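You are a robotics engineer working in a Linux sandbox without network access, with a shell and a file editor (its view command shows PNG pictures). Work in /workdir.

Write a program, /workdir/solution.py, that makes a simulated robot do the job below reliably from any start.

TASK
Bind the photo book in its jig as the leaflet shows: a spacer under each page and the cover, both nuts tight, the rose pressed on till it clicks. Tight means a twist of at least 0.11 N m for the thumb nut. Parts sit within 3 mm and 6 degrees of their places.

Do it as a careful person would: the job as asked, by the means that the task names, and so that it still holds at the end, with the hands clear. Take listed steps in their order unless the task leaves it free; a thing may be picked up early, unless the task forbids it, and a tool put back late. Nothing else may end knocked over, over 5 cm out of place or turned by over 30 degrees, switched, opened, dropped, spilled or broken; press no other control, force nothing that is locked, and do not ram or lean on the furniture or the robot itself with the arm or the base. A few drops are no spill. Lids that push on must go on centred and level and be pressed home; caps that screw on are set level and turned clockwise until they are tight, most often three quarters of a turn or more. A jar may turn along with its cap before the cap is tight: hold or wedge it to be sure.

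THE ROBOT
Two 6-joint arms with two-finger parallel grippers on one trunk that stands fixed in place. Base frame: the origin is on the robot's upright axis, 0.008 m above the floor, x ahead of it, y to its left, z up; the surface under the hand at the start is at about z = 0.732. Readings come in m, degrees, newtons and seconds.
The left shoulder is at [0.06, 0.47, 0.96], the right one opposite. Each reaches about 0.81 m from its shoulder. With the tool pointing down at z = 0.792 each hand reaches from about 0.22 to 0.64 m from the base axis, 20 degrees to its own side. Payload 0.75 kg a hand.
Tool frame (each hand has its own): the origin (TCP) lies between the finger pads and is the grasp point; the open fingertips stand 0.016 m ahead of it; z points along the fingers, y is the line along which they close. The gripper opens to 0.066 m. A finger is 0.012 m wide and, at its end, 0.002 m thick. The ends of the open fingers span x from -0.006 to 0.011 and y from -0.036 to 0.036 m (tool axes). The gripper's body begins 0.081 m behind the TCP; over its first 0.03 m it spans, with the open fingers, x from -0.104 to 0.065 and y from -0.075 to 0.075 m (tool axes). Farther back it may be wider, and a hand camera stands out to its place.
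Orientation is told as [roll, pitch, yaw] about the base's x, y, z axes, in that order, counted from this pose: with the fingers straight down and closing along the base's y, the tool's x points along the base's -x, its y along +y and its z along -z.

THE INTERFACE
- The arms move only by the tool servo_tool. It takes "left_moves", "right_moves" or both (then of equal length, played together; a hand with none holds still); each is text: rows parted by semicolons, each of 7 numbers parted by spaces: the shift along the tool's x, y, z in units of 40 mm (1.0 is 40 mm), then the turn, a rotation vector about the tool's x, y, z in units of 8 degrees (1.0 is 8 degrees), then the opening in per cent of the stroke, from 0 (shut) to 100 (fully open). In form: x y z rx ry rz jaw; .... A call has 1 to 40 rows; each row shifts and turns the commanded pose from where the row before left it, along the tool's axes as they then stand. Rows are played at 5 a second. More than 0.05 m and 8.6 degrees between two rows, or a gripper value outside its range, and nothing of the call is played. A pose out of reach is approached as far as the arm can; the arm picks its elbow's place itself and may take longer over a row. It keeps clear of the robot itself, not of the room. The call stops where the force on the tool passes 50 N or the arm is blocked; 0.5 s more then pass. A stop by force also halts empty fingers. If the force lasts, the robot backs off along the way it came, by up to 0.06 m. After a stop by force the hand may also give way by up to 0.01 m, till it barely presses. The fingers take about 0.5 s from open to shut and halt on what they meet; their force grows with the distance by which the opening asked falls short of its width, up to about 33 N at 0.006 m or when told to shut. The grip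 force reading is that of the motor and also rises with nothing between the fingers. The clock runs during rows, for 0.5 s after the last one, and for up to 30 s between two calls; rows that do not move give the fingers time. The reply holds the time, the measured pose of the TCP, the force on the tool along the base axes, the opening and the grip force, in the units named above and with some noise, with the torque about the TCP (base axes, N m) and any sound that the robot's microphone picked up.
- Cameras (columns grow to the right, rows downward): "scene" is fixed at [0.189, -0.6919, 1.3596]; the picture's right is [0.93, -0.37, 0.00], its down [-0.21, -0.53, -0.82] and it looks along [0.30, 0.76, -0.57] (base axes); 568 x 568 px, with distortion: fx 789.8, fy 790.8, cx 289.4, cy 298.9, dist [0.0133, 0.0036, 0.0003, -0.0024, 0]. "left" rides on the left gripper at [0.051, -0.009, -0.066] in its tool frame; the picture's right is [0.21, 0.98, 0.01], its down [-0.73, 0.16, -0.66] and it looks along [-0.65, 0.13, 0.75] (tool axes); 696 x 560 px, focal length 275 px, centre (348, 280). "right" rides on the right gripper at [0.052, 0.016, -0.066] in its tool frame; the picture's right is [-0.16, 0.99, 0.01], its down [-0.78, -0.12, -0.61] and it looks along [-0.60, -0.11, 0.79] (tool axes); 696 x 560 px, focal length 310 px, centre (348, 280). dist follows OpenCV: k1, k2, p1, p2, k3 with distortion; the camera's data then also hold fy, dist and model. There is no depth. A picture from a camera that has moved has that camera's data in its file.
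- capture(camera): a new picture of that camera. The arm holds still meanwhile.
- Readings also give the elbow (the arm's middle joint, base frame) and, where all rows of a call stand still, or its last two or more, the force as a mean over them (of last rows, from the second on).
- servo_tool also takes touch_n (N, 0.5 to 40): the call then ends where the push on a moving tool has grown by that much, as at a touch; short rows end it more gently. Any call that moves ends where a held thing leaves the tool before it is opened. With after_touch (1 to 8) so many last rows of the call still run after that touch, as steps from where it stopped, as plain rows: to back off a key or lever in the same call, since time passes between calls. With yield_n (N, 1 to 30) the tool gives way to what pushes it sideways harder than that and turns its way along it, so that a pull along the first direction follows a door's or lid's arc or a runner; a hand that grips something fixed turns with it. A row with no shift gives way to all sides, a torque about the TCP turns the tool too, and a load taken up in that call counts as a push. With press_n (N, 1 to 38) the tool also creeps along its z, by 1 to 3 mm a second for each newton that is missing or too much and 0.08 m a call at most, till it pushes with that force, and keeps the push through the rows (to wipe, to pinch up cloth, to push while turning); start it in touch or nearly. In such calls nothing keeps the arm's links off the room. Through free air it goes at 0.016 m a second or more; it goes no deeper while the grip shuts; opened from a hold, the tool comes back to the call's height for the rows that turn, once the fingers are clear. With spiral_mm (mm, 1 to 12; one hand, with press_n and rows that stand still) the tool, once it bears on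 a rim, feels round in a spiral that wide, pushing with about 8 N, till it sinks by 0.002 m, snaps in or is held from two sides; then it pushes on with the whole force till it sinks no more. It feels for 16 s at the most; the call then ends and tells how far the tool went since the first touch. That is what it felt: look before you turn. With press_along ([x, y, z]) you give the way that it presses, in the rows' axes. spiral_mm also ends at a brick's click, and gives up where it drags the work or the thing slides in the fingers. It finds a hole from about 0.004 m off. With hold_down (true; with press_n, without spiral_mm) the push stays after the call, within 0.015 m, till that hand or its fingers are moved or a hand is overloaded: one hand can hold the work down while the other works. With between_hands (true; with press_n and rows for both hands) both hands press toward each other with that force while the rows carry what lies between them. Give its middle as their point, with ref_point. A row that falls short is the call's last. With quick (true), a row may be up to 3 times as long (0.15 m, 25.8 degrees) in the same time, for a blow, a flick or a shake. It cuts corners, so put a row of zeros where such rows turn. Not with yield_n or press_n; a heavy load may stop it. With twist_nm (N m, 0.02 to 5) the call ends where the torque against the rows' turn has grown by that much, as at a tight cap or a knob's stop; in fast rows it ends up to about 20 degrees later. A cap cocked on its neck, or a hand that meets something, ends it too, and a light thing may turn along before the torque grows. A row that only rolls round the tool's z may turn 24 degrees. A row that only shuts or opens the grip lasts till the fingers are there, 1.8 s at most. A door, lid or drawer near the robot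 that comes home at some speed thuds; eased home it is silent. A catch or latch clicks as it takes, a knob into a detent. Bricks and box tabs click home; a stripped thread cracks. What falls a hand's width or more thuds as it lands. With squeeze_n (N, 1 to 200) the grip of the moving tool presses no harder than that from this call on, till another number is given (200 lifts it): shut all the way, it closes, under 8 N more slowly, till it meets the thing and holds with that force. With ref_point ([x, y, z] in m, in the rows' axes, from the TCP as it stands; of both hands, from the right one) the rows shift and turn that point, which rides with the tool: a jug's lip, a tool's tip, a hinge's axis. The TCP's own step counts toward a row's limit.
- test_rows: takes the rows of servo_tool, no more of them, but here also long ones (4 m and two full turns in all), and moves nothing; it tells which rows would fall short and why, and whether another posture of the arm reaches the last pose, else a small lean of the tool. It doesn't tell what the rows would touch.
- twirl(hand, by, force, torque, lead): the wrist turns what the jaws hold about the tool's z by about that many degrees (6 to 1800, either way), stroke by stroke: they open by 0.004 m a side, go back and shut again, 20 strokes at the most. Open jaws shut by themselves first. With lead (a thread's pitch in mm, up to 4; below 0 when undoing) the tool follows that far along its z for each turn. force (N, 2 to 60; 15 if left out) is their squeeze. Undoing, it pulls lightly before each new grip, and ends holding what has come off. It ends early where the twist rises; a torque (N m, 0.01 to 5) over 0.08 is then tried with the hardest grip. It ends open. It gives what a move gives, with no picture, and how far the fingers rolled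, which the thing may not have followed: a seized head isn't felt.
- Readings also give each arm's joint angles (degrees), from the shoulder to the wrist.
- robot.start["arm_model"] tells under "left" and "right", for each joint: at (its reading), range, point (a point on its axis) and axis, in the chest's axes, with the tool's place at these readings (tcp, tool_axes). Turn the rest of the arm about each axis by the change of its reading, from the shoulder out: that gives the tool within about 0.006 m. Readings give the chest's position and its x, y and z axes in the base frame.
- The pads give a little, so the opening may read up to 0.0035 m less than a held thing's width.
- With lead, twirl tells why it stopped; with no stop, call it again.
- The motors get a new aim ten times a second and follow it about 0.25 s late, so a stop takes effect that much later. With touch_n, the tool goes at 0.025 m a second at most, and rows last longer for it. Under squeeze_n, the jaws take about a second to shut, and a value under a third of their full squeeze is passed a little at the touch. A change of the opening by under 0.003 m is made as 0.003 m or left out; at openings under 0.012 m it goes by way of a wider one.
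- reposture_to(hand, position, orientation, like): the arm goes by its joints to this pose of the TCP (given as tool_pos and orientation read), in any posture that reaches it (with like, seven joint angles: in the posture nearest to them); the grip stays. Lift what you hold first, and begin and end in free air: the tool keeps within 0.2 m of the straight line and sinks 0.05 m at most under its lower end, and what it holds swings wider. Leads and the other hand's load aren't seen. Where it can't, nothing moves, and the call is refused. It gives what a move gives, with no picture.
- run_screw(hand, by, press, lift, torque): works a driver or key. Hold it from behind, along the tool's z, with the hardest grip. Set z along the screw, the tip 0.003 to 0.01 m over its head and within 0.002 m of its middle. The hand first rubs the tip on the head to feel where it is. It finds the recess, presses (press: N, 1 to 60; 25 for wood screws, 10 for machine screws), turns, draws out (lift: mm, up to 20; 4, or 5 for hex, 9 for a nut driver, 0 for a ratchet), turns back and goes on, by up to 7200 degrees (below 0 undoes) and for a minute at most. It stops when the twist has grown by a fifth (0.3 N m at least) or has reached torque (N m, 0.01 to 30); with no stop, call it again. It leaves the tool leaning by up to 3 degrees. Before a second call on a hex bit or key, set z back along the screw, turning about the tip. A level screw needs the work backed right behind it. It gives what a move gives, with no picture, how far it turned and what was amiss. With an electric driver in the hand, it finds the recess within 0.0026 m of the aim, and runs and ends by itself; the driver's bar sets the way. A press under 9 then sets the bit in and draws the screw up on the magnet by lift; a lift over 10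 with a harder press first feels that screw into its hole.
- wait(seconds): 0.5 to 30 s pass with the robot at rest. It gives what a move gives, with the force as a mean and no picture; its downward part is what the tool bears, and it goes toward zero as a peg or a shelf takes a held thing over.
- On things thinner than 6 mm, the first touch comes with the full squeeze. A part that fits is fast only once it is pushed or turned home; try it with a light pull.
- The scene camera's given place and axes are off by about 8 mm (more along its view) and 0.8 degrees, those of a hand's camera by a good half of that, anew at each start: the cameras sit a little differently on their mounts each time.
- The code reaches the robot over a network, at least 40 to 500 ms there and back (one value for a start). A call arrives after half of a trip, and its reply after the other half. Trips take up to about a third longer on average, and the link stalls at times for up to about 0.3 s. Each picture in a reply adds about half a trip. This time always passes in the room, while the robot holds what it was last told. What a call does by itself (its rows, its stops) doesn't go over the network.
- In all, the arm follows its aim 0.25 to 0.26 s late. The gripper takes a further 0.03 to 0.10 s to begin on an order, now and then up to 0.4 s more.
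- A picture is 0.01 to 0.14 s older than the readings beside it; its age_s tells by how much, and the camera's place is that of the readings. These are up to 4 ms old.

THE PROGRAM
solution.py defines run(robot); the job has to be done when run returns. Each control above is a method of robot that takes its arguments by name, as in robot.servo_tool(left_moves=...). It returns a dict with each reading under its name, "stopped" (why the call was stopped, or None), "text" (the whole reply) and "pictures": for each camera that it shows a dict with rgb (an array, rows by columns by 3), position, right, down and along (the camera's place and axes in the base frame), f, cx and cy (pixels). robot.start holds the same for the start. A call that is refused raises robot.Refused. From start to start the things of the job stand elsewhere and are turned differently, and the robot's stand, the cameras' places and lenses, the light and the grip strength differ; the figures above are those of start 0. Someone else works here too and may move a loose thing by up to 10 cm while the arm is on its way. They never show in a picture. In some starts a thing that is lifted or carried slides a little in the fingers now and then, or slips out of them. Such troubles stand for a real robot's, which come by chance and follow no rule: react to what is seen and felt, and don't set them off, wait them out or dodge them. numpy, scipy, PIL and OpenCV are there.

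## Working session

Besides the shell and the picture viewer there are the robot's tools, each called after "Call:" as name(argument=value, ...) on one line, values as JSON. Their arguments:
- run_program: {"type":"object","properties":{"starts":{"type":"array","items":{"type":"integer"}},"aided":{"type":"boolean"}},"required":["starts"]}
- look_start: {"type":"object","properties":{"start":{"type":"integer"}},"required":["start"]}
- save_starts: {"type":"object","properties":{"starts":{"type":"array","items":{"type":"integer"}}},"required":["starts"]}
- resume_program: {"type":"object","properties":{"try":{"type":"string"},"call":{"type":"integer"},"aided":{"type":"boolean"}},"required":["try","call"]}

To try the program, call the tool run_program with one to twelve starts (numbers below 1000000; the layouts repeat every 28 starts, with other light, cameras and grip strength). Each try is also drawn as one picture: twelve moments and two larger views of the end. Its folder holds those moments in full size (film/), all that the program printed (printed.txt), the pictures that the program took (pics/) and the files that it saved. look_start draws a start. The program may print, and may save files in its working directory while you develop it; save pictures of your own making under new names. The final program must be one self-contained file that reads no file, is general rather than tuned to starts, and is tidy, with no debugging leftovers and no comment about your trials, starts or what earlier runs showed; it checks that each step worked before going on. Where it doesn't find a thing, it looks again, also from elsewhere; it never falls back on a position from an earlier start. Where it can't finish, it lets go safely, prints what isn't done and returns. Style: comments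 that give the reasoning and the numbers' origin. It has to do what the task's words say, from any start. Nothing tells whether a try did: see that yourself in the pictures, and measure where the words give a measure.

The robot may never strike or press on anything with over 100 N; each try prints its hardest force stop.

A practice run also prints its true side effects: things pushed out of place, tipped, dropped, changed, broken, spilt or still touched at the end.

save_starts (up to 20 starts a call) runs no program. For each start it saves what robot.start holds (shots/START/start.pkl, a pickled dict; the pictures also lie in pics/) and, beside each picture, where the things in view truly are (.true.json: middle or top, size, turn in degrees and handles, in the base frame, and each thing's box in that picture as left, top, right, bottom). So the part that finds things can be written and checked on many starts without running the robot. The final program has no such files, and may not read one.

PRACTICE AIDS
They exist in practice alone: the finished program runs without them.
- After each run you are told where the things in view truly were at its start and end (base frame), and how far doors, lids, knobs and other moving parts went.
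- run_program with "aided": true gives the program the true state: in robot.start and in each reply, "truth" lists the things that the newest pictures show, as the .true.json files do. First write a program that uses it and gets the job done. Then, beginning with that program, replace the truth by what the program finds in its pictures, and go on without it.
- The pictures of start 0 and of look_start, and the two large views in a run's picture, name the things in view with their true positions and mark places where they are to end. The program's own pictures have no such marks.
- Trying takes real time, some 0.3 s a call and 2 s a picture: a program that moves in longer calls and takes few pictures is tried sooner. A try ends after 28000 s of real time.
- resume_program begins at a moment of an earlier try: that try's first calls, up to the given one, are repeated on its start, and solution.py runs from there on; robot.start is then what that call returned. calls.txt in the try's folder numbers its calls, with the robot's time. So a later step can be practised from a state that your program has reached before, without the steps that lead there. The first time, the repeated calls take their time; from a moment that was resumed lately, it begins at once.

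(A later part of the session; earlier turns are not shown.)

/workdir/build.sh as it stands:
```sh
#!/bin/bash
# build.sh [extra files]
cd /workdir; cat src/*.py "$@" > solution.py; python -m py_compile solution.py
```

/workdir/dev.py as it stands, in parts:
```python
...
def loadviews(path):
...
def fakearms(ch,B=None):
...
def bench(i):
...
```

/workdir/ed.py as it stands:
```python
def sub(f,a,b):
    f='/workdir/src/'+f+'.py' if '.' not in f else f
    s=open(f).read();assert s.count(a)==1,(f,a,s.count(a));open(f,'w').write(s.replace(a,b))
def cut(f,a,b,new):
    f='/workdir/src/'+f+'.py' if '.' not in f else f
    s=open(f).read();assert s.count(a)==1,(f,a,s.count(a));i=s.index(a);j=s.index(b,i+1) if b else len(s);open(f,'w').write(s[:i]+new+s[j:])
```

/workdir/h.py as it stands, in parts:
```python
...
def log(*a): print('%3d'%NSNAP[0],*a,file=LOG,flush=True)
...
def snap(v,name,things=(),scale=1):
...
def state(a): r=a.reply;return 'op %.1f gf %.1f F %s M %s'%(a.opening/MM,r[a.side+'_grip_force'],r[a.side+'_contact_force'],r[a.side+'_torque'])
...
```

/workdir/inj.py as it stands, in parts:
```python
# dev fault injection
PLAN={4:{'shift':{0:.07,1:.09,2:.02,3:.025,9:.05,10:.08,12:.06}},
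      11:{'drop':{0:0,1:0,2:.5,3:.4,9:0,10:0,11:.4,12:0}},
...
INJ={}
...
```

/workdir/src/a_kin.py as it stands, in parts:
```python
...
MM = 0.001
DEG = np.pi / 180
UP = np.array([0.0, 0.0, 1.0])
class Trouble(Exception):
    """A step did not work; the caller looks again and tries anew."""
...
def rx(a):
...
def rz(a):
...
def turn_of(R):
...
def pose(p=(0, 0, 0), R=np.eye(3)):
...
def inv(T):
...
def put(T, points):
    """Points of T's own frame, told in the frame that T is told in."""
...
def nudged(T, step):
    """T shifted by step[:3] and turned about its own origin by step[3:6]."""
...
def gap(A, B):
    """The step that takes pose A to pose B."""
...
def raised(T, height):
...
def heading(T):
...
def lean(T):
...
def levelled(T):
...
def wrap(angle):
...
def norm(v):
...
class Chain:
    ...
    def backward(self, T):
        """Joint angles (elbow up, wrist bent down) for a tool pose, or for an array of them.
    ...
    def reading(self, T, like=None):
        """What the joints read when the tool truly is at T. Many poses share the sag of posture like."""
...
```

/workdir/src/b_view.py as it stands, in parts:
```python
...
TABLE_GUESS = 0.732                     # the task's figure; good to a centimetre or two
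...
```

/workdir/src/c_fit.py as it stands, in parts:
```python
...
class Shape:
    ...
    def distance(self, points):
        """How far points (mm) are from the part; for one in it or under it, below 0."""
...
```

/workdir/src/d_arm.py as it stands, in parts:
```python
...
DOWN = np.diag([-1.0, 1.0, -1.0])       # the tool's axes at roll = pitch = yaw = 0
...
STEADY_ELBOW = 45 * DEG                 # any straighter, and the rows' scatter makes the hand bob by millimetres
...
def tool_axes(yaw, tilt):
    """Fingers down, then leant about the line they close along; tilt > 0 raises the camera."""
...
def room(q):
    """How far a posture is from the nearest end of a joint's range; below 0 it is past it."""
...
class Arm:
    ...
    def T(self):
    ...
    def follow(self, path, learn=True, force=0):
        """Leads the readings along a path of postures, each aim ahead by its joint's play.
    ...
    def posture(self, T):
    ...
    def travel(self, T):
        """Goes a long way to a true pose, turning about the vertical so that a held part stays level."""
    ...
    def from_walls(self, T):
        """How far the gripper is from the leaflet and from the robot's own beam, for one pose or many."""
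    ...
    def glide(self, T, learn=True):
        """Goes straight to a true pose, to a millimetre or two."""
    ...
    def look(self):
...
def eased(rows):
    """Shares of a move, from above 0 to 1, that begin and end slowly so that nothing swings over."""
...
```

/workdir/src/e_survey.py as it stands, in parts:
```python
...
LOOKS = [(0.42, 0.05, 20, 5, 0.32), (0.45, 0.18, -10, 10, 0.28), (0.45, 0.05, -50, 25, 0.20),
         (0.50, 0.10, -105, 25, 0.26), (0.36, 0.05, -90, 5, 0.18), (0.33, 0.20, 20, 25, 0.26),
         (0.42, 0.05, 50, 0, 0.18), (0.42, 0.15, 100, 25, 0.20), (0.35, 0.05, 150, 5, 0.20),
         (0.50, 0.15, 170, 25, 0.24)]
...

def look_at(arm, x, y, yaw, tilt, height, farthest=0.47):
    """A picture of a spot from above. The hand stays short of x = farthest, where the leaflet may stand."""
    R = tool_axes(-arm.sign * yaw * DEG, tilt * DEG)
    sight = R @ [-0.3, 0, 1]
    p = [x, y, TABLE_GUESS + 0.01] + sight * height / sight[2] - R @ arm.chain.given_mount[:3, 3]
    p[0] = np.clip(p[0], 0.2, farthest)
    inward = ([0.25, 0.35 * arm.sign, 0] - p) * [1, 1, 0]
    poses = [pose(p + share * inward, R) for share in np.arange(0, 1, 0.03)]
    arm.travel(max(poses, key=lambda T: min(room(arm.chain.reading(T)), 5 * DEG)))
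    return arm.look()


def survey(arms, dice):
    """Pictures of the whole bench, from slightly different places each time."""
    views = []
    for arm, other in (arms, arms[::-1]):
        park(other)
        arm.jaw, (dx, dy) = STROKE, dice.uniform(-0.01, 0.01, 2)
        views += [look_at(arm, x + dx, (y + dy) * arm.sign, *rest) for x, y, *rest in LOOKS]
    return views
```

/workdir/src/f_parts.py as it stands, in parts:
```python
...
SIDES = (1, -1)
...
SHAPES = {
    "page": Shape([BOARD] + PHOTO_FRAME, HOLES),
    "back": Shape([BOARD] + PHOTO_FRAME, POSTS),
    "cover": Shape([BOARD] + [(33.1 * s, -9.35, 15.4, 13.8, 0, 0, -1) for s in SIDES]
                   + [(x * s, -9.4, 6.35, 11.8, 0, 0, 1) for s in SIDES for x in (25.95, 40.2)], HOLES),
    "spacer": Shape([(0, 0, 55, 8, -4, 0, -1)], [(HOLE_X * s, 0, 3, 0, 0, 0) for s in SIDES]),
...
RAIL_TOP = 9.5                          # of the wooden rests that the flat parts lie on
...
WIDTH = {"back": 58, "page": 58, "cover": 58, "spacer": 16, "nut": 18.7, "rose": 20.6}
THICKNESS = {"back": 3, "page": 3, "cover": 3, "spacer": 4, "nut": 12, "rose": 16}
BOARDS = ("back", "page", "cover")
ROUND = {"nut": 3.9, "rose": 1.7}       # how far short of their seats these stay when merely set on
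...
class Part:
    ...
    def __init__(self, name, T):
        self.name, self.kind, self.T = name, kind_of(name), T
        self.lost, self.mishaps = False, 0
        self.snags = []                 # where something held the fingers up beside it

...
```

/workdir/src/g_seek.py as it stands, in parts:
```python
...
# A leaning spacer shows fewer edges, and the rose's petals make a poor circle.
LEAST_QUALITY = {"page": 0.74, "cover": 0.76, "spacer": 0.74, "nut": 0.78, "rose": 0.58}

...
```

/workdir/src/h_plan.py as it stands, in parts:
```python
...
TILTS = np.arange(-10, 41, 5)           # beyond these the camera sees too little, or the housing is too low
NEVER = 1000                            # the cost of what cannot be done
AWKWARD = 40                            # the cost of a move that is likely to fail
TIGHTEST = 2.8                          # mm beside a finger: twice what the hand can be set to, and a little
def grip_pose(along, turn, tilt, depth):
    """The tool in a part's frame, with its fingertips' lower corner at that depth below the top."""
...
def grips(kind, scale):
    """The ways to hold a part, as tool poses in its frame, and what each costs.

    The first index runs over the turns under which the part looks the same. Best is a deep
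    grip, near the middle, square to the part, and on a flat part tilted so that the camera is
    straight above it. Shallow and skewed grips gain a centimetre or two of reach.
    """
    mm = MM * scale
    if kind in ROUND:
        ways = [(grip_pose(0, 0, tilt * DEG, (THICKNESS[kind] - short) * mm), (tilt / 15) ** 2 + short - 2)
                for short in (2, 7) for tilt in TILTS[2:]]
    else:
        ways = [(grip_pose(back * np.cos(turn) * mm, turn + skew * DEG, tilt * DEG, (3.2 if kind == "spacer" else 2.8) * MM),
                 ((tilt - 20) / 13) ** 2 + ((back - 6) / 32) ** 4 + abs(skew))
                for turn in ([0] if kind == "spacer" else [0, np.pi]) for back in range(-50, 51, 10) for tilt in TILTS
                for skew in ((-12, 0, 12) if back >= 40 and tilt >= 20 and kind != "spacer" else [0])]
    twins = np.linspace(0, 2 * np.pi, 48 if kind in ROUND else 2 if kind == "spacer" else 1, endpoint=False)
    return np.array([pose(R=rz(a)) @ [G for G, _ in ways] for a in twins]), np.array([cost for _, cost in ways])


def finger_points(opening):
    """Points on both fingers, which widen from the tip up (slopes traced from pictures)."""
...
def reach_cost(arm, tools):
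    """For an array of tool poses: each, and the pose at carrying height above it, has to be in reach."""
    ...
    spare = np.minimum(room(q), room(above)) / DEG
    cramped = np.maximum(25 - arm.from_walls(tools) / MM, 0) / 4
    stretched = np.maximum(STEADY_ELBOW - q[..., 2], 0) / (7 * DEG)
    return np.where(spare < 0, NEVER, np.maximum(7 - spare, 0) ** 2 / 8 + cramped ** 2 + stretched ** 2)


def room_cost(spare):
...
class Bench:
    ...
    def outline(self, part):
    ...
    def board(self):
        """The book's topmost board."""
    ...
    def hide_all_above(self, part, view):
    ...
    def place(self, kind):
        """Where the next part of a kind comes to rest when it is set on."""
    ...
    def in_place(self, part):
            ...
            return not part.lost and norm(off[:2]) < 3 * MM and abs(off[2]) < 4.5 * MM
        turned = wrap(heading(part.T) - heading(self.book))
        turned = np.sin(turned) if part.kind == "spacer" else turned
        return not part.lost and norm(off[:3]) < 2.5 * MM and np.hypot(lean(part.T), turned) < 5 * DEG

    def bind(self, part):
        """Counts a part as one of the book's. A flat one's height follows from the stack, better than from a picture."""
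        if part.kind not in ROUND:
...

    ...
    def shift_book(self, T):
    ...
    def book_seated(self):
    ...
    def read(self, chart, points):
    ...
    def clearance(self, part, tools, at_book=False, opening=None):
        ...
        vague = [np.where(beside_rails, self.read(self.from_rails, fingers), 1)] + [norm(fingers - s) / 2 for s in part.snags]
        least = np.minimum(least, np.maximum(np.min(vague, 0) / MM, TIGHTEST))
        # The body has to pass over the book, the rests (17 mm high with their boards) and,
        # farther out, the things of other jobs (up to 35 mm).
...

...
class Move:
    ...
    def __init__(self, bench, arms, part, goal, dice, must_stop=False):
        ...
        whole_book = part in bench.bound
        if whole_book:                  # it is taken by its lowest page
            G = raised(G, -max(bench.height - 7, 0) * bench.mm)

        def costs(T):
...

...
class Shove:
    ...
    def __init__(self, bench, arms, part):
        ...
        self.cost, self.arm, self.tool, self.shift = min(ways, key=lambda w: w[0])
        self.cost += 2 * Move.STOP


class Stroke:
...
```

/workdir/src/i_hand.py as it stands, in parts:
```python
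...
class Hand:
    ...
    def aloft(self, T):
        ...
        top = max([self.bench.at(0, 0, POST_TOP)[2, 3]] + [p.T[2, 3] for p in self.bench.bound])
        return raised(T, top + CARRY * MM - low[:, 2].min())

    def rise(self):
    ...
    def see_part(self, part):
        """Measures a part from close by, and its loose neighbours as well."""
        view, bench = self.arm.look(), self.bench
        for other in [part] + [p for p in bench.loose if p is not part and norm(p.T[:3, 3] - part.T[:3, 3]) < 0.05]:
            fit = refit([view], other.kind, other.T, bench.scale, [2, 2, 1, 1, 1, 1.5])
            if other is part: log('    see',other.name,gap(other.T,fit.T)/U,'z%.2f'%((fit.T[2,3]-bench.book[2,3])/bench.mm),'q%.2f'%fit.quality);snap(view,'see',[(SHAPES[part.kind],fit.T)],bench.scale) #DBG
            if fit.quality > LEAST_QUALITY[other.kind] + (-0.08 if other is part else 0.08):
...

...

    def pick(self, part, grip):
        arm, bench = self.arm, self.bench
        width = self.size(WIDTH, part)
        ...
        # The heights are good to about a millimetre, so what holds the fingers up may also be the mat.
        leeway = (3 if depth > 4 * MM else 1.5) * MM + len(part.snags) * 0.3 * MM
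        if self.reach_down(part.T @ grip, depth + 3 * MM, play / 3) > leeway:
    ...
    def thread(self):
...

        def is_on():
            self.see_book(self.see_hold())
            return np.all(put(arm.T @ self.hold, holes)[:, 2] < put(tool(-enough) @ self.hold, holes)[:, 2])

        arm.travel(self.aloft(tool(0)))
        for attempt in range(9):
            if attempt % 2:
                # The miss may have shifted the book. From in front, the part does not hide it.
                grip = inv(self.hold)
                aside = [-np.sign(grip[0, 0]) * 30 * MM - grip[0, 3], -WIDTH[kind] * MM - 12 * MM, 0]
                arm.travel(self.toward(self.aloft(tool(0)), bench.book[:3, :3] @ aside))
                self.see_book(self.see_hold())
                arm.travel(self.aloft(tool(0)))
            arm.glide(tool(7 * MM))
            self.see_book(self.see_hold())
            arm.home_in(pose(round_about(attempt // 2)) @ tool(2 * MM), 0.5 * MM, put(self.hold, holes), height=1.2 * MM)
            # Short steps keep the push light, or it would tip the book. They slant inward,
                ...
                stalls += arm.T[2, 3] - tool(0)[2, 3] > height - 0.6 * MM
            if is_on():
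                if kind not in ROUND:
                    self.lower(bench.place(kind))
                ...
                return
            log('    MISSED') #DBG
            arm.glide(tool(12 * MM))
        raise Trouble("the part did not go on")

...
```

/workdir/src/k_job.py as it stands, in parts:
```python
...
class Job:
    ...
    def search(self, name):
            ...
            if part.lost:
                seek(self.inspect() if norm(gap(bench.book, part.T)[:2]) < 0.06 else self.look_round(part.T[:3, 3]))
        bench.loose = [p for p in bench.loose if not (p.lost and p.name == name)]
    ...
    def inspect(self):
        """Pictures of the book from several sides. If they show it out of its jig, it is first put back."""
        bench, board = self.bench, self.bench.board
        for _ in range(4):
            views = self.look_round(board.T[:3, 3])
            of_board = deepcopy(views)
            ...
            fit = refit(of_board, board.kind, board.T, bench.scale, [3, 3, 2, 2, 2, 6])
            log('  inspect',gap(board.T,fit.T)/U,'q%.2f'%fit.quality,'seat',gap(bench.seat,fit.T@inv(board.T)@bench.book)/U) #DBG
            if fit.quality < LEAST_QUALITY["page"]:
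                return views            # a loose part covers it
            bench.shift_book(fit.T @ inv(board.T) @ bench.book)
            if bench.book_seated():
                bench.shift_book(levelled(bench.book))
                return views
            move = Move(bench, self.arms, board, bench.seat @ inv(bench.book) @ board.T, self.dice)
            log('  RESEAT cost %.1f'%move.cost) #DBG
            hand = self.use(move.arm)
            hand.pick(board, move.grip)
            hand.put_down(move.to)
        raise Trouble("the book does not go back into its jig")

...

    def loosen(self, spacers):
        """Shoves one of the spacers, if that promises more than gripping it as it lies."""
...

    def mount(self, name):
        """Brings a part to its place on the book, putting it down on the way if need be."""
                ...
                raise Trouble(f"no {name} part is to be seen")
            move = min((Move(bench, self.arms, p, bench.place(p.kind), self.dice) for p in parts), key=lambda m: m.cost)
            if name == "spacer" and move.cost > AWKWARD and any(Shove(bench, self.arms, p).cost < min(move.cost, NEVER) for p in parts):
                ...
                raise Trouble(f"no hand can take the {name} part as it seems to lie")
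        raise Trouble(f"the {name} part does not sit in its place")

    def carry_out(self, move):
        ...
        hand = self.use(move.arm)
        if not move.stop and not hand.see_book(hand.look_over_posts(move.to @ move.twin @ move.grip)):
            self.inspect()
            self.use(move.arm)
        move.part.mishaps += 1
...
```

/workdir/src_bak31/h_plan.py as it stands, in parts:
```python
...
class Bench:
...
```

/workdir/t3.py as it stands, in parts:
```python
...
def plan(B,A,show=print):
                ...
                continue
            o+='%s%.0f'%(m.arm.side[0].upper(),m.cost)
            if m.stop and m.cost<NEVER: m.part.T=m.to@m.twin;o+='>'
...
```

```bash
cd /workdir; python - <<'E'
from ed import *
cut('e_survey','def look_at(','def survey(','''def look_at(arm, x, y, yaw, tilt, height, farthest=0.47):
    """A picture of a spot from above, or from as near there as the arm stands steadily.

    The hand stays short of x = farthest, where the leaflet may stand.
    """
    poses, strays = [], []
    for turn, far, way in product((0, -15, 15, -30, 30), np.arange(0, 0.2, 0.02), np.arange(0, 360, 45) * DEG):
        R = tool_axes((turn - arm.sign * yaw) * DEG, tilt * DEG)
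        sight = R @ [-0.3, 0, 1]
        eye = [x, y, TABLE_GUESS + 0.01] + sight * height / sight[2] + far * rz(way)[0]
        poses.append(pose(eye - R @ arm.chain.given_mount[:3, 3], R))
        strays.append(far + abs(turn) * MM)
    poses = np.array(poses)
    q = arm.chain.reading(poses, arm.q)
    margins = [room(q) / DEG - 5, (q[:, 2] - STEADY_ELBOW) / DEG, arm.from_walls(poses) / MM - 30, (farthest - poses[:, 0, 3]) / MM]
    arm.travel(poses[np.argmax(np.minimum(margins, 0).sum(0) - 20 * np.array(strays))])
    return arm.look()


''')
# spacer's roll
sub('h_plan','''        turned = wrap(heading(part.T) - heading(self.book))
        turned = np.sin(turned) if part.kind == "spacer" else turned
        return not part.lost and norm(off[:3]) < 2.5 * MM and np.hypot(lean(part.T), turned) < 5 * DEG
''','''        turned, tipped = wrap(heading(part.T) - heading(self.book)), lean(part.T)
        if part.kind == "spacer":       # it fits either way round, and is too narrow to show a roll
            turned, tipped = np.sin(turned), part.T[2, 0]
        return not part.lost and norm(off[:3]) < 3 * MM and np.hypot(turned, tipped) < 6 * DEG
''')
# grips
cut('h_plan','    The first index runs over the turns','    twins = np','''    The first index runs over the turns under which the part looks the same. Best is a deep
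    grip, near the middle, square to the part, and on a flat part tilted so that the camera is
    straight above it. Shallow, skewed and rolled grips each gain about two centimetres of reach.
    """
    mm = MM * scale
    if kind in ROUND:
        ways = [(grip_pose(0, 0, tilt * DEG, (THICKNESS[kind] - short) * mm), (tilt / 15) ** 2 + short - 2)
                for short in (2, 7) for tilt in TILTS[2:]]
    else:
        styles = list(product(range(-50, 51, 10), TILTS, [0], [0]))
        if kind in BOARDS:
            styles += [style for style in product((10, 40), (25, 35), (-12, 0, 12), (-7, 0, 7)) if any(style[2:])]
        turns, depth = ([0], 3.2 * MM) if kind == "spacer" else ([0, np.pi], 2.8 * MM)
        ways = [(pose(R=rx(roll * DEG)) @ grip_pose(back * np.cos(turn) * mm, turn + skew * DEG, tilt * DEG,
                                                    depth + abs(roll * DEG) * WIDTH[kind] * mm / 2),
                 ((tilt - 20) / 13) ** 2 + ((back - 6) / 32) ** 4 + abs(skew) + abs(roll) * 1.5)
                for turn in turns for back, tilt, skew, roll in styles]
''')
sub('h_plan','''    cramped = np.maximum(25 - arm.from_walls(tools) / MM, 0) / 4
''','''    cramped = np.maximum(25 - arm.from_walls(tools) / MM, 0)
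''')
sub('h_plan','''    return np.where(spare < 0, NEVER, np.maximum(7 - spare, 0) ** 2 / 8 + cramped ** 2 + stretched ** 2)''',
'''    return np.where((spare < 0) | (cramped > 30), NEVER, np.maximum(7 - spare, 0) ** 2 / 8 + cramped ** 2 / 16 + stretched ** 2)''')
sub('h_plan','''        least = np.minimum(least, np.maximum(np.min(vague, 0) / MM, TIGHTEST))
''','''        least = np.minimum(least, np.maximum(np.min(vague, 0) / MM, TIGHTEST)) * (height > -4.5)
''')
sub('h_plan','''        if whole_book:                  # it is taken by its lowest page
            G = raised(G, -max(bench.height - 7, 0) * bench.mm)
''','''        if whole_book:                  # it is taken squarely, and down to its back board
            G, own = raised(G[:, own < 10], 0.4 * MM - bench.height * bench.mm), own[own < 10]
''')
sub('h_plan','''        self.cost += 2 * Move.STOP

''','''        self.cost += 2 * Move.STOP * (1 + part.shoves)


class Drag:
    """How a board that no grip fits is slid sideways under the fingertips: as for a Shove.

    It is taken a little too far and then back, which leaves a finger's room to any neighbour
    that it meets. On a rest it goes toward the neighbours, or it would run off the rails.
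    """

    TOO_FAR = 10 * MM

    def __init__(self, bench, arms, part):
        self.part, level, ways = part, levelled(part.T), []
        G, own = grips(part.kind, bench.scale)

        def ahead(poses, side):
            """How far on that side (m) the poses lie that are in the board's way."""
            places = put(inv(level), np.reshape(poses, (-1, 4, 4))[:, :3, 3]) * side
            return places[(abs(places[:, 0]) < 0.06) & (abs(places[:, 1] - 0.12) < 0.09), 1]

        for side, far in product(SIDES, np.array([2, 12, 25]) * MM):
            way, point = level[:3, 1] * side, np.array([0, 17 * side, 10])
            # If one drag is not enough, each further one counts as a stop does.
            later = min(k * Move.STOP + (reach_cost(arm, pose((k + 1) * far * way) @ part.T @ G) + own).min()
                        for k in range(4) for arm in arms)
            between = ahead([p.T for p in bench.loose + bench.bound], side).min(initial=1) - WIDTH[part.kind] * bench.mm
            pushing = max(far + self.TOO_FAR - between, 0) / MM
            falls = part.T[2, 3] > bench.table + RAIL_TOP * MM and not len(ahead(bench.rests, side))
            top = (point - UP * SHAPES[part.kind].distance(point)) * bench.mm
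            tools = pose(put(part.T, top)) @ [[grip_pose(0, turn * DEG, tilt * DEG, 0) for tilt in TILTS] for turn in range(0, 360, 30)]
            ends = np.array([tools, pose((far + self.TOO_FAR) * way) @ tools])
            for arm in arms:
                cost = (reach_cost(arm, ends) + room_cost(bench.clearance(part, tools, opening=0))).max(0) + (TILTS / 15) ** 2
                ways.append((cost.min() + later + pushing + NEVER * falls, arm, tools.reshape(-1, 4, 4)[cost.argmin()], far * way))
        self.cost, self.arm, self.tool, self.shift = min(ways, key=lambda w: w[0])
        self.cost += 2 * Move.STOP * (1 + part.shoves)

''')
sub('f_parts','self.lost, self.mishaps = False, 0','self.lost, self.mishaps, self.shoves = False, 0, 0')
sub('i_hand','''    def pick(self, part, grip):
''','''    def drag(self, plan):
        """The pads hold better on the card than the card does on what it lies on."""
        arm, part = self.arm, plan.part
        arm.jaw, part.lost = 0, True
        arm.travel(self.aloft(plan.tool))
        arm.glide(raised(plan.tool, 6 * MM))
        self.reach_down(plan.tool, 3 * MM, 2 * MM)
        turning = plan.shift * (1 + plan.TOO_FAR / norm(plan.shift))
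        for first, last in ((0 * turning, turning), (turning, plan.shift)):
            arm.follow([arm.posture(pose(first + s * (last - first) - UP * MM) @ plan.tool) for s in eased(8)], False, force=4)
            log('    drag',gap(plan.tool,arm.T)/U,last/MM,state(arm));snap(arm.look(),'drag',[(SHAPES[part.kind],pose(last)@part.T)],self.bench.scale) #DBG
        part.T = pose(plan.shift) @ part.T
        self.rise()

    def pick(self, part, grip):
''')
sub('i_hand','leeway = (3 if depth > 4 * MM else 1.5) * MM','leeway = (3 if part.kind in ROUND else 1.5) * MM')
sub('i_hand','''        return raised(T, top + CARRY * MM - low[:, 2].min())
''','''        if self.part in self.bench.bound:       # the whole book only has to clear its jig
            top = self.bench.table
        return raised(T, top + CARRY * MM - low[:, 2].min())
''')
sub('i_hand','''        arm.travel(self.aloft(tool(0)))
        for attempt in range(9):
            if attempt % 2:
                # The miss may have shifted the book. From in front, the part does not hide it.
                grip = inv(self.hold)
                aside = [-np.sign(grip[0, 0]) * 30 * MM - grip[0, 3], -WIDTH[kind] * MM - 12 * MM, 0]
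                arm.travel(self.toward(self.aloft(tool(0)), bench.book[:3, :3] @ aside))
                self.see_book(self.see_hold())
                arm.travel(self.aloft(tool(0)))
            arm.glide(tool(7 * MM))
            self.see_book(self.see_hold())
''','''        def hover():
            arm.glide(tool(7 * MM))
            return self.see_book(self.see_hold())

        arm.travel(self.aloft(tool(0)))
        book_seen = hover()
        for attempt in range(9):
            if attempt % 2:
                # The miss may have shifted the book. From in front, the part does not hide it.
                grip = inv(self.hold)
                aside = [-np.sign(grip[0, 0]) * 30 * MM - grip[0, 3], -WIDTH[kind] * MM - 12 * MM, 0]
                self.rise()
                arm.travel(self.toward(self.aloft(tool(0)), bench.book[:3, :3] @ aside))
                self.see_book(self.see_hold())
                arm.travel(self.aloft(tool(0)))
                book_seen = hover()
''')
sub('i_hand','''            arm.glide(tool(12 * MM))
''','''            lowest = arm.T
            if not hover() and book_seen and depths.max() > enough:
                arm.glide(lowest, learn=False)
                self.let_go()
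                part.lost = True
                raise Trouble("the part has jammed on one post, and the book came up with it")
''')
sub('i_hand','''        def is_on():
            self.see_book(self.see_hold())
            return np.all(put(arm.T @ self.hold, holes)[:, 2] < put(tool(-enough) @ self.hold, holes)[:, 2])

''','')
sub('i_hand','''            if is_on():
''','''            self.see_book(self.see_hold())
            depths = (put(tool(0) @ self.hold, holes) - put(arm.T @ self.hold, holes))[:, 2]
            if depths.min() > enough:
''')
sub('i_hand',"log('    MISSED') #DBG","log('    MISSED',depths/MM) #DBG")
sub('k_job','''            hand = self.use(move.arm)
            hand.pick(board, move.grip)
            hand.put_down(move.to)
''','''            if move.cost >= NEVER:
                return views            # a loose part is in the way
            hand, before = self.use(move.arm), board.T
            try:
                hand.pick(board, move.grip)
                hand.put_down(move.to, measure=False)
            finally:
                moved, board.T = board.T @ inv(before), before
                bench.shift_book(moved @ bench.book)
''')
cut('k_job','    def loosen(','    def mount(','''    def loosen(self, name, cost):
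        """Shoves a flat part of that name, if that promises more than a move at this cost."""
        def best(parts):
            plans = [(Shove if name == "spacer" else Drag)(self.bench, self.arms, p) for p in parts]
            return min((plan for plan in plans if plan.cost < min(cost, NEVER)), key=lambda plan: plan.cost, default=None)

        if name in ROUND or cost < AWKWARD or not best(self.search(name)):
            return False
        for part in self.search(name):
            part.lost = True            # they may have shifted as their neighbours were taken
        if plan := best(self.search(name)):
            log('shove',name,plan.arm.side,'cost %.1f'%plan.cost,plan.part.leans,plan.part.T[:3,3]/MM,plan.shift/MM) #DBG
            plan.part.shoves += 1
            hand = self.use(plan.arm)
            (hand.shove if name == "spacer" else hand.drag)(plan)
        return True

''')
cut('k_job','            move = min((Move(bench','        raise Trouble(f"the {name} part does not sit','''            # A book that has left its jig can only be put back once nothing lies on it.
            move = min((Move(bench, self.arms, p, bench.place(p.kind), self.dice, bench.on_book(p) and not bench.book_seated())
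                        for p in list(filter(bench.on_book, parts)) or parts), key=lambda m: m.cost)
            if self.loosen(name, move.cost):
                continue
            if move.cost >= NEVER:
                move.part.lost = True
                raise Trouble(f"no hand can take the {name} part as it seems to lie")
            self.carry_out(move)
''')
sub('k_job','self.inspect() if norm(gap(bench.book, part.T)[:2]) < 0.06 else','self.inspect() if bench.on_book(part) else')
sub('h_plan','''    def bind(self, part):
''','''    def on_book(self, part):
        return np.all(abs((inv(self.book) @ part.T)[:2, 3]) < [0.06, 0.035])

    def bind(self, part):
''')
sub('k_job','''        if not move.stop and not hand.see_book(hand.look_over_posts(move.to @ move.twin @ move.grip)):
            self.inspect()
''','''        if not move.stop and not (self.bench.book_seated() and hand.see_book(hand.look_over_posts(move.to @ move.twin @ move.grip))):
            self.inspect()
''')
sub('t3.py',"""            o+='%s%.0f'%(m.arm""","""            if k in BOARDS and m.cost>40:
                s=Drag(B,A,m.part)
                if s.cost<min(m.cost,NEVER):
                    o+='(%.0f)drag%s%.0f t%.0f %s'%(m.cost,s.arm.side[0].upper(),s.cost,180-lean(s.tool)/DEG,s.shift/MM);s.part.T=pose(s.shift)@s.part.T;s.part.shoves+=1
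                    for p in B.loose:
                        while p is not s.part and p.kind in BOARDS and SHAPES[p.kind].distance(put(inv(p.T),B.outline(s.part))/B.mm).min()<10: p.T=pose(s.shift/10)@p.T
                    continue
            o+='%s%.0f'%(m.arm""")
E
python t3.py old 0 1 2 3 4 5 6 7 8 9 10 11 12 13 14 15 16 17 2>&1 | cut -c1-260 | tail -18
```

```text
 0 13 0s  sR0 pR0 sR0 bL0 sR0 yL0 sR0 gR0 sL7 cL2 nR1 nR8 rR12
 1 13 0s  sL0 pR2 sL4 bR14>R2 sL5 yL0 s(1000)shoveR24 t0 L7 gL0 sL0 cL0 nR4 nL0 rR8
 2 13 0s  sL0 pL0 sL0 bR2 sL0 yL0 sL0 gR2 sL0 cR1 nR5 nL16 rL2
 3 13 0s  sR0 pL0 sL0 bR0 sR0 yR0 sL0 gL0 s(2000)shoveR27 t0 R0 cL0 nR1 nR6 rL0
 4 13 0s  sR0 pL0 sR0 bR0 sR0 yL0 sL0 gL0 sL0 cR0 nR0 nR7 rR1
 5 13 0s  sL0 pR0 sL0 bL0 sL0 yR0 sL0 gL0 sR2 cL0 nR2 nR6 rL0
 6 13 0s  sR2 pL0 sL1 bL0 sR3 yR0 sL20>R1 gL0 sL1 cR0 nR2 nR11 rR3
 7 13 0s  sL0 pL0 sL0 bL0 sL0 yR12>L0 sL0 gL0 sL0 cL0 nL1 nL16 rL2
 8 13 0s  sL11 pL3 sR18>L6 bR4 sR11 yR5 sL29>L5 gL2 sL6 cL1 nR8 nL4 rL5
 9 13 0s  sR0 pR0 sR0 bR0 sR0 yL0 s(47)shoveR27 t0 R4 gL0 sR0 cL0 nR0 nR10 rR2
10 13 0s  sR0 p(128)dragL27 t15 [-23.84   7.54   0.  ]R24>R0 sR0 bR0 sR0 yR0 s(1000)shoveR24 t0 R3 gR2 sR0 cL13>R1 nR1 nR10 rR0
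11 13 0s  sR0 pR0 sR0 bR0 sR0 yL27>R1 sR0 gL12>R0 sR0 cR0 nR0 nR0 rR5
12 13 0s  sL0 pR19>R7 sL0 bL0 sL0 yL2 sL0 gL0 sL1 cL0 nR7 nR19 rR8
13 13 0s  sR0 p(1000)dragL51 t25 [24.71 -3.78  0.  ]L43 sR0 bL0 sR0 yR0 sR0 gR0 s(2000)shoveL27 t0 L19 cL0 nR0 nL4 rR0
14 13 0s  sR0 pL0 sL0 bR0 sR0 yR0 sR0 gL0 sL0 cL0 nL4 nR6 rR2
15 13 0s  sR0 pR0 sR0 bL12>R0 sR0 yL9 sR0 gR0 sR0 cR0 nR0 nR0 rR6
16 13 0s  early(1002)n29 sL1 pR22>R10 sL2 bL19 sL3 yR7 sL5 gL0 sR13>L0 cL0 nL8 nL17 rR6
17 13 0s  sL0 pL0 sL0 bL0 sL0 yL0 sL0 gL0 sL0 cR0 nL1 nR11 rL4
```

```bash
cd /workdir; python - <<'E'
from ed import *
sub('k_job','''            hand, before = self.use(move.arm), board.T
            try:
                hand.pick(board, move.grip)
                hand.put_down(move.to, measure=False)
            finally:
                moved, board.T = board.T @ inv(before), before
                bench.shift_book(moved @ bench.book)
''','''            hand = self.use(move.arm)
            hand.pick(board, move.grip)
            hand.put_down(move.to, measure=False)
''')
sub('k_job','''        bench, board = self.bench, self.bench.board
''','''        bench, board = self.bench, self.bench.board
        in_book = pose(UP * sum(THICKNESS[p.kind] for p in bench.bound[1:bench.bound.index(board) + 1]) * bench.mm)
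''')
sub('k_job','''            bench.shift_book(fit.T @ inv(board.T) @ bench.book)
''','''            board.T = bench.book @ in_book
            bench.shift_book(fit.T @ inv(in_book))
''')
sub('k_job','bench.seat @ inv(bench.book) @ board.T','bench.seat @ in_book')
sub('k_job',"gap(bench.seat,fit.T@inv(board.T)@bench.book)","gap(bench.seat,fit.T@inv(in_book))")
E
cat > t.py <<'E'
from dev import *
import dev
ch,V=loadviews('cal/4.pkl');A=fakearms(ch)
def go(a,*args):
    a.travel=lambda T:setattr(a,'at',T);a.look=lambda:0;a.q=a.chain.backward(pose([.4,.2*a.sign,.9],DOWN))
    look_at(a,*args);T=a.at;eye=(T@a.chain.given_mount)[:3,3];s=T[:3,:3]@[-.3,0,1];p=eye-s*args[4]/s[2]
    q=a.chain.reading(T);return '%3.0f/%2.0f/%2.0f'%(norm(p[:2]-args[:2])/MM,norm(turn_of(T[:3,:3].T@tool_axes(-a.sign*args[2]*DEG,args[3]*DEG)))/DEG,room(q)/DEG)
t=time.time()
for a in A: print([go(a,x,y*a.sign,*r) for x,y,*r in LOOKS])
print(time.time()-t)
for spot in ((.324,-.235),(.22,.188),(.52,.02),(.6,0),(.25,0),(.4,-.35),(.6,-.3)):
    a=A[spot[1]>0]
    print(spot,[go(a,spot[0]+dx,spot[1]+dy*a.sign,yaw,25,.17,.59) for dx, dy, yaw in ((-0.05, 0, -20), (0, 0.05, -90), (0.03, -0.02, -130), (-0.02, -0.05, -70))])
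E
python t.py
```

```text
[' 20/ 0/22', '  0/ 0/32', '  0/ 0/21', '  0/ 0/39', '  0/ 0/27', '  0/ 0/22', '  0/ 0/22', '  0/15/21', '  0/ 0/29', '  0/ 0/40']
[' 20/ 0/21', '  0/ 0/32', '  0/15/27', '  0/15/26', '  0/ 0/31', '  0/ 0/22', '  0/ 0/23', '  0/ 0/16', '  0/ 0/31', '  0/ 0/41']
0.2767984867095947
(0.324, -0.235) ['  0/ 0/35', '  0/ 0/ 8', '  0/15/ 7', '  0/ 0/21']
(0.22, 0.188) [' 20/ 0/27', ' 40/30/15', ' 80/30/14', ' 40/30/33']
(0.52, 0.02) [' 20/30/13', '  0/ 0/25', '  0/15/18', '  0/15/12']
(0.6, 0) ['100/30/16', '  0/15/14', ' 60/15/ 5', ' 60/30/17']
(0.25, 0) [' 20/ 0/31', ' 20/30/33', ' 60/30/19', ' 20/30/29']
(0.4, -0.35) ['  0/ 0/44', '  0/ 0/24', '  0/ 0/11', '  0/ 0/29']
(0.6, -0.3) ['  0/30/17', '  0/ 0/26', '  0/ 0/29', '  0/ 0/19']
```

```bash
cd /workdir; python - <<'E'
from ed import *
sub('g_seek','LEAST_QUALITY = {"page": 0.74,','LEAST_QUALITY = {"back": 0.74, "page": 0.74,')
sub('i_hand','''        self.rise()
        self.see_hold()

    def lower''','''        self.rise()
        if part in bench.loose:
            self.see_hold()

    def lower''')
sub('i_hand','''        view, bench = self.arm.look(), self.bench
''','''        view, bench = self.arm.look(), self.bench
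        if part in bench.bound:
            bench.hide_all_above(part, view)
''')
sub('k_job','LEAST_QUALITY["page"]','LEAST_QUALITY[board.kind]')
sub('inj.py',"PLAN={4:{'shift':{0:.07,1:.09,2:.02,3:.025,9:.05,10:.08,12:.06}},","PLAN={4:{'unseat':{0:(.006,.005,.1),3:(-.007,.003,-.12),6:(.008,-.004,.15)}},")
s=open('inj.py').read()+'''_carry_out=Job.carry_out
def carry_out(self,move):
    B=self.bench;n=len(B.bound)-1
    if n in INJ.get('unseat',{}):
        x,y,a=INJ['unseat'].pop(n);b=B.board;T=b.T;log('INJECT unseat')
        m=Move(B,self.arms,b,T.copy(),self.dice);h=self.use(m.arm);h.pick(b,m.grip)
        h.arm.glide(nudged(T,np.array([x,y,.01,0,0,a]))@inv(h.hold));h.arm.glide(raised(h.arm.T,-.003));h.let_go();b.T=T
    _carry_out(self,move)
Job.carry_out=carry_out
'''
open('inj.py','w').write(s)
E
./build.sh h.py inj.py; python chk.py
```

```text
undefined set()
unused {'restore', 'truth', 'run', 'extra'} {'angle', 'done'}
attrs? {'start', 'malloc_trim', 'compute', 'flock', 'servo_tool', 'trainIdx', 'exists', 'knnMatch', 'equations', 'Refused', 'register', 'detect', 'queryIdx', 'csr_matrix', 'capture', 'pt', 'LOCK_EX', 'CDLL', 'toarray', '__dict__', 'path'}
```

Call:
run_program(starts=[1,10,13,16,38,41,43,60,36,40,30,28])

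```text
start 1: the program ran to its end; ended at 2135 s after 1294 calls; force stops 0; side effects: none; picture: runs/033_start1/film.png
truly, at the start (base frame, m): spacer strip middle [0.304, 0.11, 0.747], turned 4.0 degrees; book page middle [0.415, -0.174, 0.759], turned -82.0 degrees; spacer strip middle [0.318, 0.07, 0.757], turned 5.0 degrees; book page middle [0.501, -0.154, 0.759], turned 98.0 degrees; spacer strip middle [0.32, 0.008, 0.757], turned 13.0 degrees; book page middle [0.312, 0.203, 0.758], turned -95.0 degrees; spacer strip middle [0.324, -0.013, 0.757], turned 13.0 degrees; book page middle [0.488, 0.176, 0.758], turned -105.0 degrees; spacer strip middle [0.324, -0.044, 0.757], turned 2.0 degrees; book cover middle [0.399, 0.191, 0.759], turned -113.0 degrees; thumb nut middle [0.564, 0.179, 0.751], turned -67.0 degrees; thumb nut middle [0.57, -0.108, 0.751], turned -112.0 degrees; rose button middle [0.571, -0.028, 0.753], turned 43.0 degrees; board rest middle [0.324, -0.002, 0.75], turned 4.0 degrees; board rest middle [0.459, -0.163, 0.75], turned -79.0 degrees; pink mailer left inner wall middle [0.389, -0.288, 0.747], turned to -0.0 degrees (shut 90.0, open 0.0)
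truly, at the end (base frame, m): book page middle [0.482, 0.036, 0.755], turned -83.0 degrees; book page middle [0.482, 0.037, 0.762], turned -83.0 degrees; spacer strip middle [0.502, 0.039, 0.757], turned -83.0 degrees; book cover middle [0.482, 0.036, 0.783], turned -84.0 degrees; thumb nut middle [0.497, 0.074, 0.788], turned 108.0 degrees; thumb nut middle [0.506, 0.004, 0.788], turned 76.0 degrees; rose button middle [0.474, 0.035, 0.79], turned 7.0 degrees; shop counter middle [0.302, 0.451, 0.761], turned -59.0 degrees; pink mailer front wall middle [0.304, -0.461, 0.747], turned to 0.0 degrees (shut 90.0, open 0.0); dress form middle [0.295, 0.36, 0.763], turned -70.0 degrees; rose pot middle [0.384, 0.388, 0.76], turned -135.0 degrees; chimney middle [0.411, 0.464, 0.761], turned -37.0 degrees; pink mailer left front ear middle [0.309, -0.365, 0.747], turned to -0.0 degrees (shut 90.0, open 0.0); pink mailer middle [0.383, -0.464, 0.747], turned -92.0 degrees; pink mailer right front ear middle [0.302, -0.557, 0.747], turned to -0.0 degrees (shut 90.0, open 0.0); pink mailer left outer wall middle [0.387, -0.355, 0.747], turned to -0.0 degrees (shut 90.0, open 0.0)
truly, parts that move: pink mailer left inner wall turns from 90 (shut) to 0 (open) degrees: -0 at the start, -0 to -0 on the way, -0 at the end; pink mailer left wall top turns from 90 (shut) to 0 (open) degrees: -0 at the start, -0 to -0 on the way, -0 at the end; pink mailer front wall turns from 90 (shut) to 0 (open) degrees: 0 at the start, 0 to 0 on the way, 0 at the end; pink mailer left front ear turns from 90 (shut) to 0 (open) degrees: -0 at the start, -0 to -0 on the way, -0 at the end; pink mailer right front ear turns from 90 (shut) to 0 (open) degrees: -0 at the start, -0 to -0 on the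 way, -0 at the end; pink mailer left outer wall turns from 90 (shut) to 0 (open) degrees: -0 at the start, -0 to -0 on the way, -0 at the end
Looking again, since the fingers did not get down beside the part.
Looking again, since the right arm stopped short: stopped in row 11 (right hand): the held thing left the tool; the commanded pose is now the measured one.
The book is bound: both nuts are tight and the rose has clicked.

start 10: the program ran to its end; ended at 1976 s after 1146 calls; force stops 0; side effects: none; picture: runs/033_start10/film.png
truly, at the start (base frame, m): spacer strip middle [0.374, -0.008, 0.739], turned 1.0 degrees; book page middle [0.563, 0.072, 0.744], turned 72.0 degrees; spacer strip middle [0.375, -0.054, 0.739], turned 1.0 degrees; book page middle [0.511, -0.308, 0.744], turned -105.0 degrees; spacer strip middle [0.384, -0.104, 0.738], turned -18.0 degrees; book page middle [0.422, -0.307, 0.744], turned -110.0 degrees; spacer strip middle [0.388, -0.15, 0.738], turned 12.0 degrees; book page middle [0.473, 0.098, 0.744], turned -109.0 degrees; spacer strip middle [0.384, -0.171, 0.738], turned 10.0 degrees; book cover middle [0.397, 0.127, 0.744], turned 77.0 degrees; thumb nut middle [0.608, -0.215, 0.736], turned 177.0 degrees; thumb nut middle [0.585, -0.102, 0.736], turned 20.0 degrees; rose button middle [0.609, -0.296, 0.738], turned 179.0 degrees; board rest middle [0.464, -0.308, 0.736], turned -96.0 degrees; pink mailer left inner wall middle [0.456, -0.438, 0.732], turned to -0.0 degrees (shut 90.0, open 0.0); lace reel middle [0.561, -0.449, 0.739], turned 159.0 degrees
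truly, at the end (base frame, m): book page middle [0.518, -0.12, 0.741], turned -95.0 degrees; book page middle [0.517, -0.119, 0.747], turned -95.0 degrees; book page middle [0.517, -0.119, 0.754], turned -95.0 degrees; spacer strip middle [0.537, -0.12, 0.756], turned -95.0 degrees; book page middle [0.517, -0.119, 0.761], turned -95.0 degrees; spacer strip middle [0.537, -0.12, 0.763], turned -95.0 degrees; book cover middle [0.517, -0.118, 0.769], turned -95.0 degrees; thumb nut middle [0.534, -0.156, 0.774], turned 99.0 degrees; thumb nut middle [0.54, -0.085, 0.774], turned -74.0 degrees; rose button middle [0.509, -0.117, 0.776], turned -92.0 degrees; pink mailer left front ear middle [0.348, -0.465, 0.732], turned to -0.0 degrees (shut 90.0, open 0.0); pink mailer front wall middle [0.297, -0.546, 0.732], turned to 0.0 degrees (shut 90.0, open 0.0); pink mailer left outer wall middle [0.421, -0.495, 0.732], turned to -0.0 degrees (shut 90.0, open 0.0); pink mailer left wall top middle [0.439, -0.466, 0.732], turned to -0.0 degrees (shut 90.0, open 0.0); pink mailer middle [0.364, -0.588, 0.732], turned -121.0 degrees; pink mailer left inner wall middle [0.456, -0.438, 0.732], turned to -0.0 degrees (shut 90.0, open 0.0)
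truly, parts that move: pink mailer left inner wall turns from 90 (shut) to 0 (open) degrees: -0 at the start, -0 to -0 on the way, -0 at the end; pink mailer left front ear turns from 90 (shut) to 0 (open) degrees: -0 at the start, -0 to -0 on the way, -0 at the end; pink mailer front wall turns from 90 (shut) to 0 (open) degrees: 0 at the start, 0 to 0 on the way, 0 at the end; pink mailer left outer wall turns from 90 (shut) to 0 (open) degrees: -0 at the start, -0 to -0 on the way, -0 at the end; pink mailer left wall top turns from 90 (shut) to 0 (open) degrees: -0 at the start, -0 to -0 on the way, -0 at the end
The book is bound: both nuts are tight and the rose has clicked.

start 13: the program ran to its end; ended at 1797 s after 894 calls; force stops 0; side effects: none; picture: runs/033_start13/film.png
truly, at the start (base frame, m): spacer strip middle [0.264, 0.041, 0.752], turned -10.0 degrees; book page middle [0.222, 0.186, 0.752], turned -99.0 degrees; spacer strip middle [0.265, -0.011, 0.752], turned 9.0 degrees; book page middle [0.3, 0.174, 0.752], turned 84.0 degrees; spacer strip middle [0.262, -0.057, 0.752], turned -16.0 degrees; book page middle [0.296, -0.274, 0.753], turned 115.0 degrees; spacer strip middle [0.252, -0.093, 0.75], turned 0.0 degrees; book page middle [0.384, -0.248, 0.753], turned 95.0 degrees; spacer strip middle [0.253, -0.144, 0.747], turned -1.0 degrees; book cover middle [0.389, 0.157, 0.753], turned 67.0 degrees; thumb nut middle [0.513, 0.003, 0.745], turned -11.0 degrees; thumb nut middle [0.524, -0.131, 0.745], turned 80.0 degrees; rose button middle [0.348, -0.111, 0.747], turned -11.0 degrees; board rest middle [0.303, 0.173, 0.744], turned -103.0 degrees; dress form middle [0.291, 0.308, 0.755], turned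 -72.0 degrees; rose pot middle [0.34, 0.318, 0.754], turned -83.0 degrees
truly, at the end (base frame, m): book page middle [0.412, -0.047, 0.749], turned -86.0 degrees; book cover middle [0.413, -0.047, 0.776], turned -87.0 degrees; thumb nut middle [0.43, -0.011, 0.781], turned -110.0 degrees; thumb nut middle [0.434, -0.081, 0.781], turned -160.0 degrees; chimney middle [0.334, 0.391, 0.754], turned -59.0 degrees; shop counter middle [0.257, 0.377, 0.756], turned -64.0 degrees; pink mailer left front ear middle [0.262, -0.415, 0.74], turned to -0.0 degrees (shut 90.0, open 0.0); pink mailer left outer wall middle [0.341, -0.417, 0.74], turned to -0.0 degrees (shut 90.0, open 0.0); shop base middle [0.318, 0.519, 0.746], turned -94.0 degrees; pink mailer middle [0.321, -0.524, 0.74], turned -100.0 degrees; pink mailer front wall middle [0.243, -0.51, 0.74], turned to 0.0 degrees (shut 90.0, open 0.0); pink mailer left wall top middle [0.347, -0.384, 0.74], turned to -0.0 degrees (shut 90.0, open 0.0); rose pot middle [0.401, 0.381, 0.754], turned -139.0 degrees; rose pot middle [0.34, 0.318, 0.754], turned -83.0 degrees; pink mailer left inner wall middle [0.353, -0.351, 0.74], turned to -0.0 degrees (shut 90.0, open 0.0); pink mailer left back ear middle [0.415, -0.444, 0.74], turned to 0.0 degrees (shut 90.0, open 0.0)
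truly, parts that move: pink mailer left inner wall turns from 90 (shut) to 0 (open) degrees: -0 at the start, -0 to -0 on the way, -0 at the end; pink mailer left outer wall turns from 90 (shut) to 0 (open) degrees: -0 at the start, -0 to -0 on the way, -0 at the end; pink mailer left wall top turns from 90 (shut) to 0 (open) degrees: -0 at the start, -0 to -0 on the way, -0 at the end; pink mailer left front ear turns from 90 (shut) to 0 (open) degrees: -0 at the start, -0 to -0 on the way, -0 at the end; pink mailer front wall turns from 90 (shut) to 0 (open) degrees: 0 at the start, 0 to 0 on the way, 0 at the end; pink mailer left back ear turns from 90 (shut) to 0 (open) degrees: 0 at the start, 0 to 0 on the way, 0 at the end
Looking again, since the part is no longer where it was.
The book is bound: both nuts are tight and the rose has clicked.

start 16: the program ran to its end; ended at 2246 s after 1266 calls; force stops 0; side effects: none; picture: runs/033_start16/film.png
truly, at the start (base frame, m): spacer strip middle [0.372, 0.101, 0.751], turned -1.0 degrees; book page middle [0.476, -0.188, 0.752], turned -56.0 degrees; spacer strip middle [0.374, 0.019, 0.751], turned -15.0 degrees; book page middle [0.366, 0.217, 0.753], turned 78.0 degrees; spacer strip middle [0.363, -0.016, 0.751], turned 5.0 degrees; book page middle [0.396, -0.23, 0.752], turned -36.0 degrees; spacer strip middle [0.39, -0.046, 0.751], turned 18.0 degrees; book page middle [0.551, 0.212, 0.753], turned 87.0 degrees; spacer strip middle [0.376, -0.115, 0.741], turned -1.0 degrees; book cover middle [0.452, 0.215, 0.754], turned 90.0 degrees; thumb nut middle [0.618, 0.038, 0.745], turned 130.0 degrees; thumb nut middle [0.594, -0.004, 0.745], turned 51.0 degrees; rose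 button middle [0.48, -0.072, 0.747], turned 87.0 degrees; board rest middle [0.374, 0.015, 0.744], turned -2.0 degrees; board rest middle [0.436, -0.206, 0.744], turned -63.0 degrees; dress form middle [0.355, 0.348, 0.755], turned -126.0 degrees
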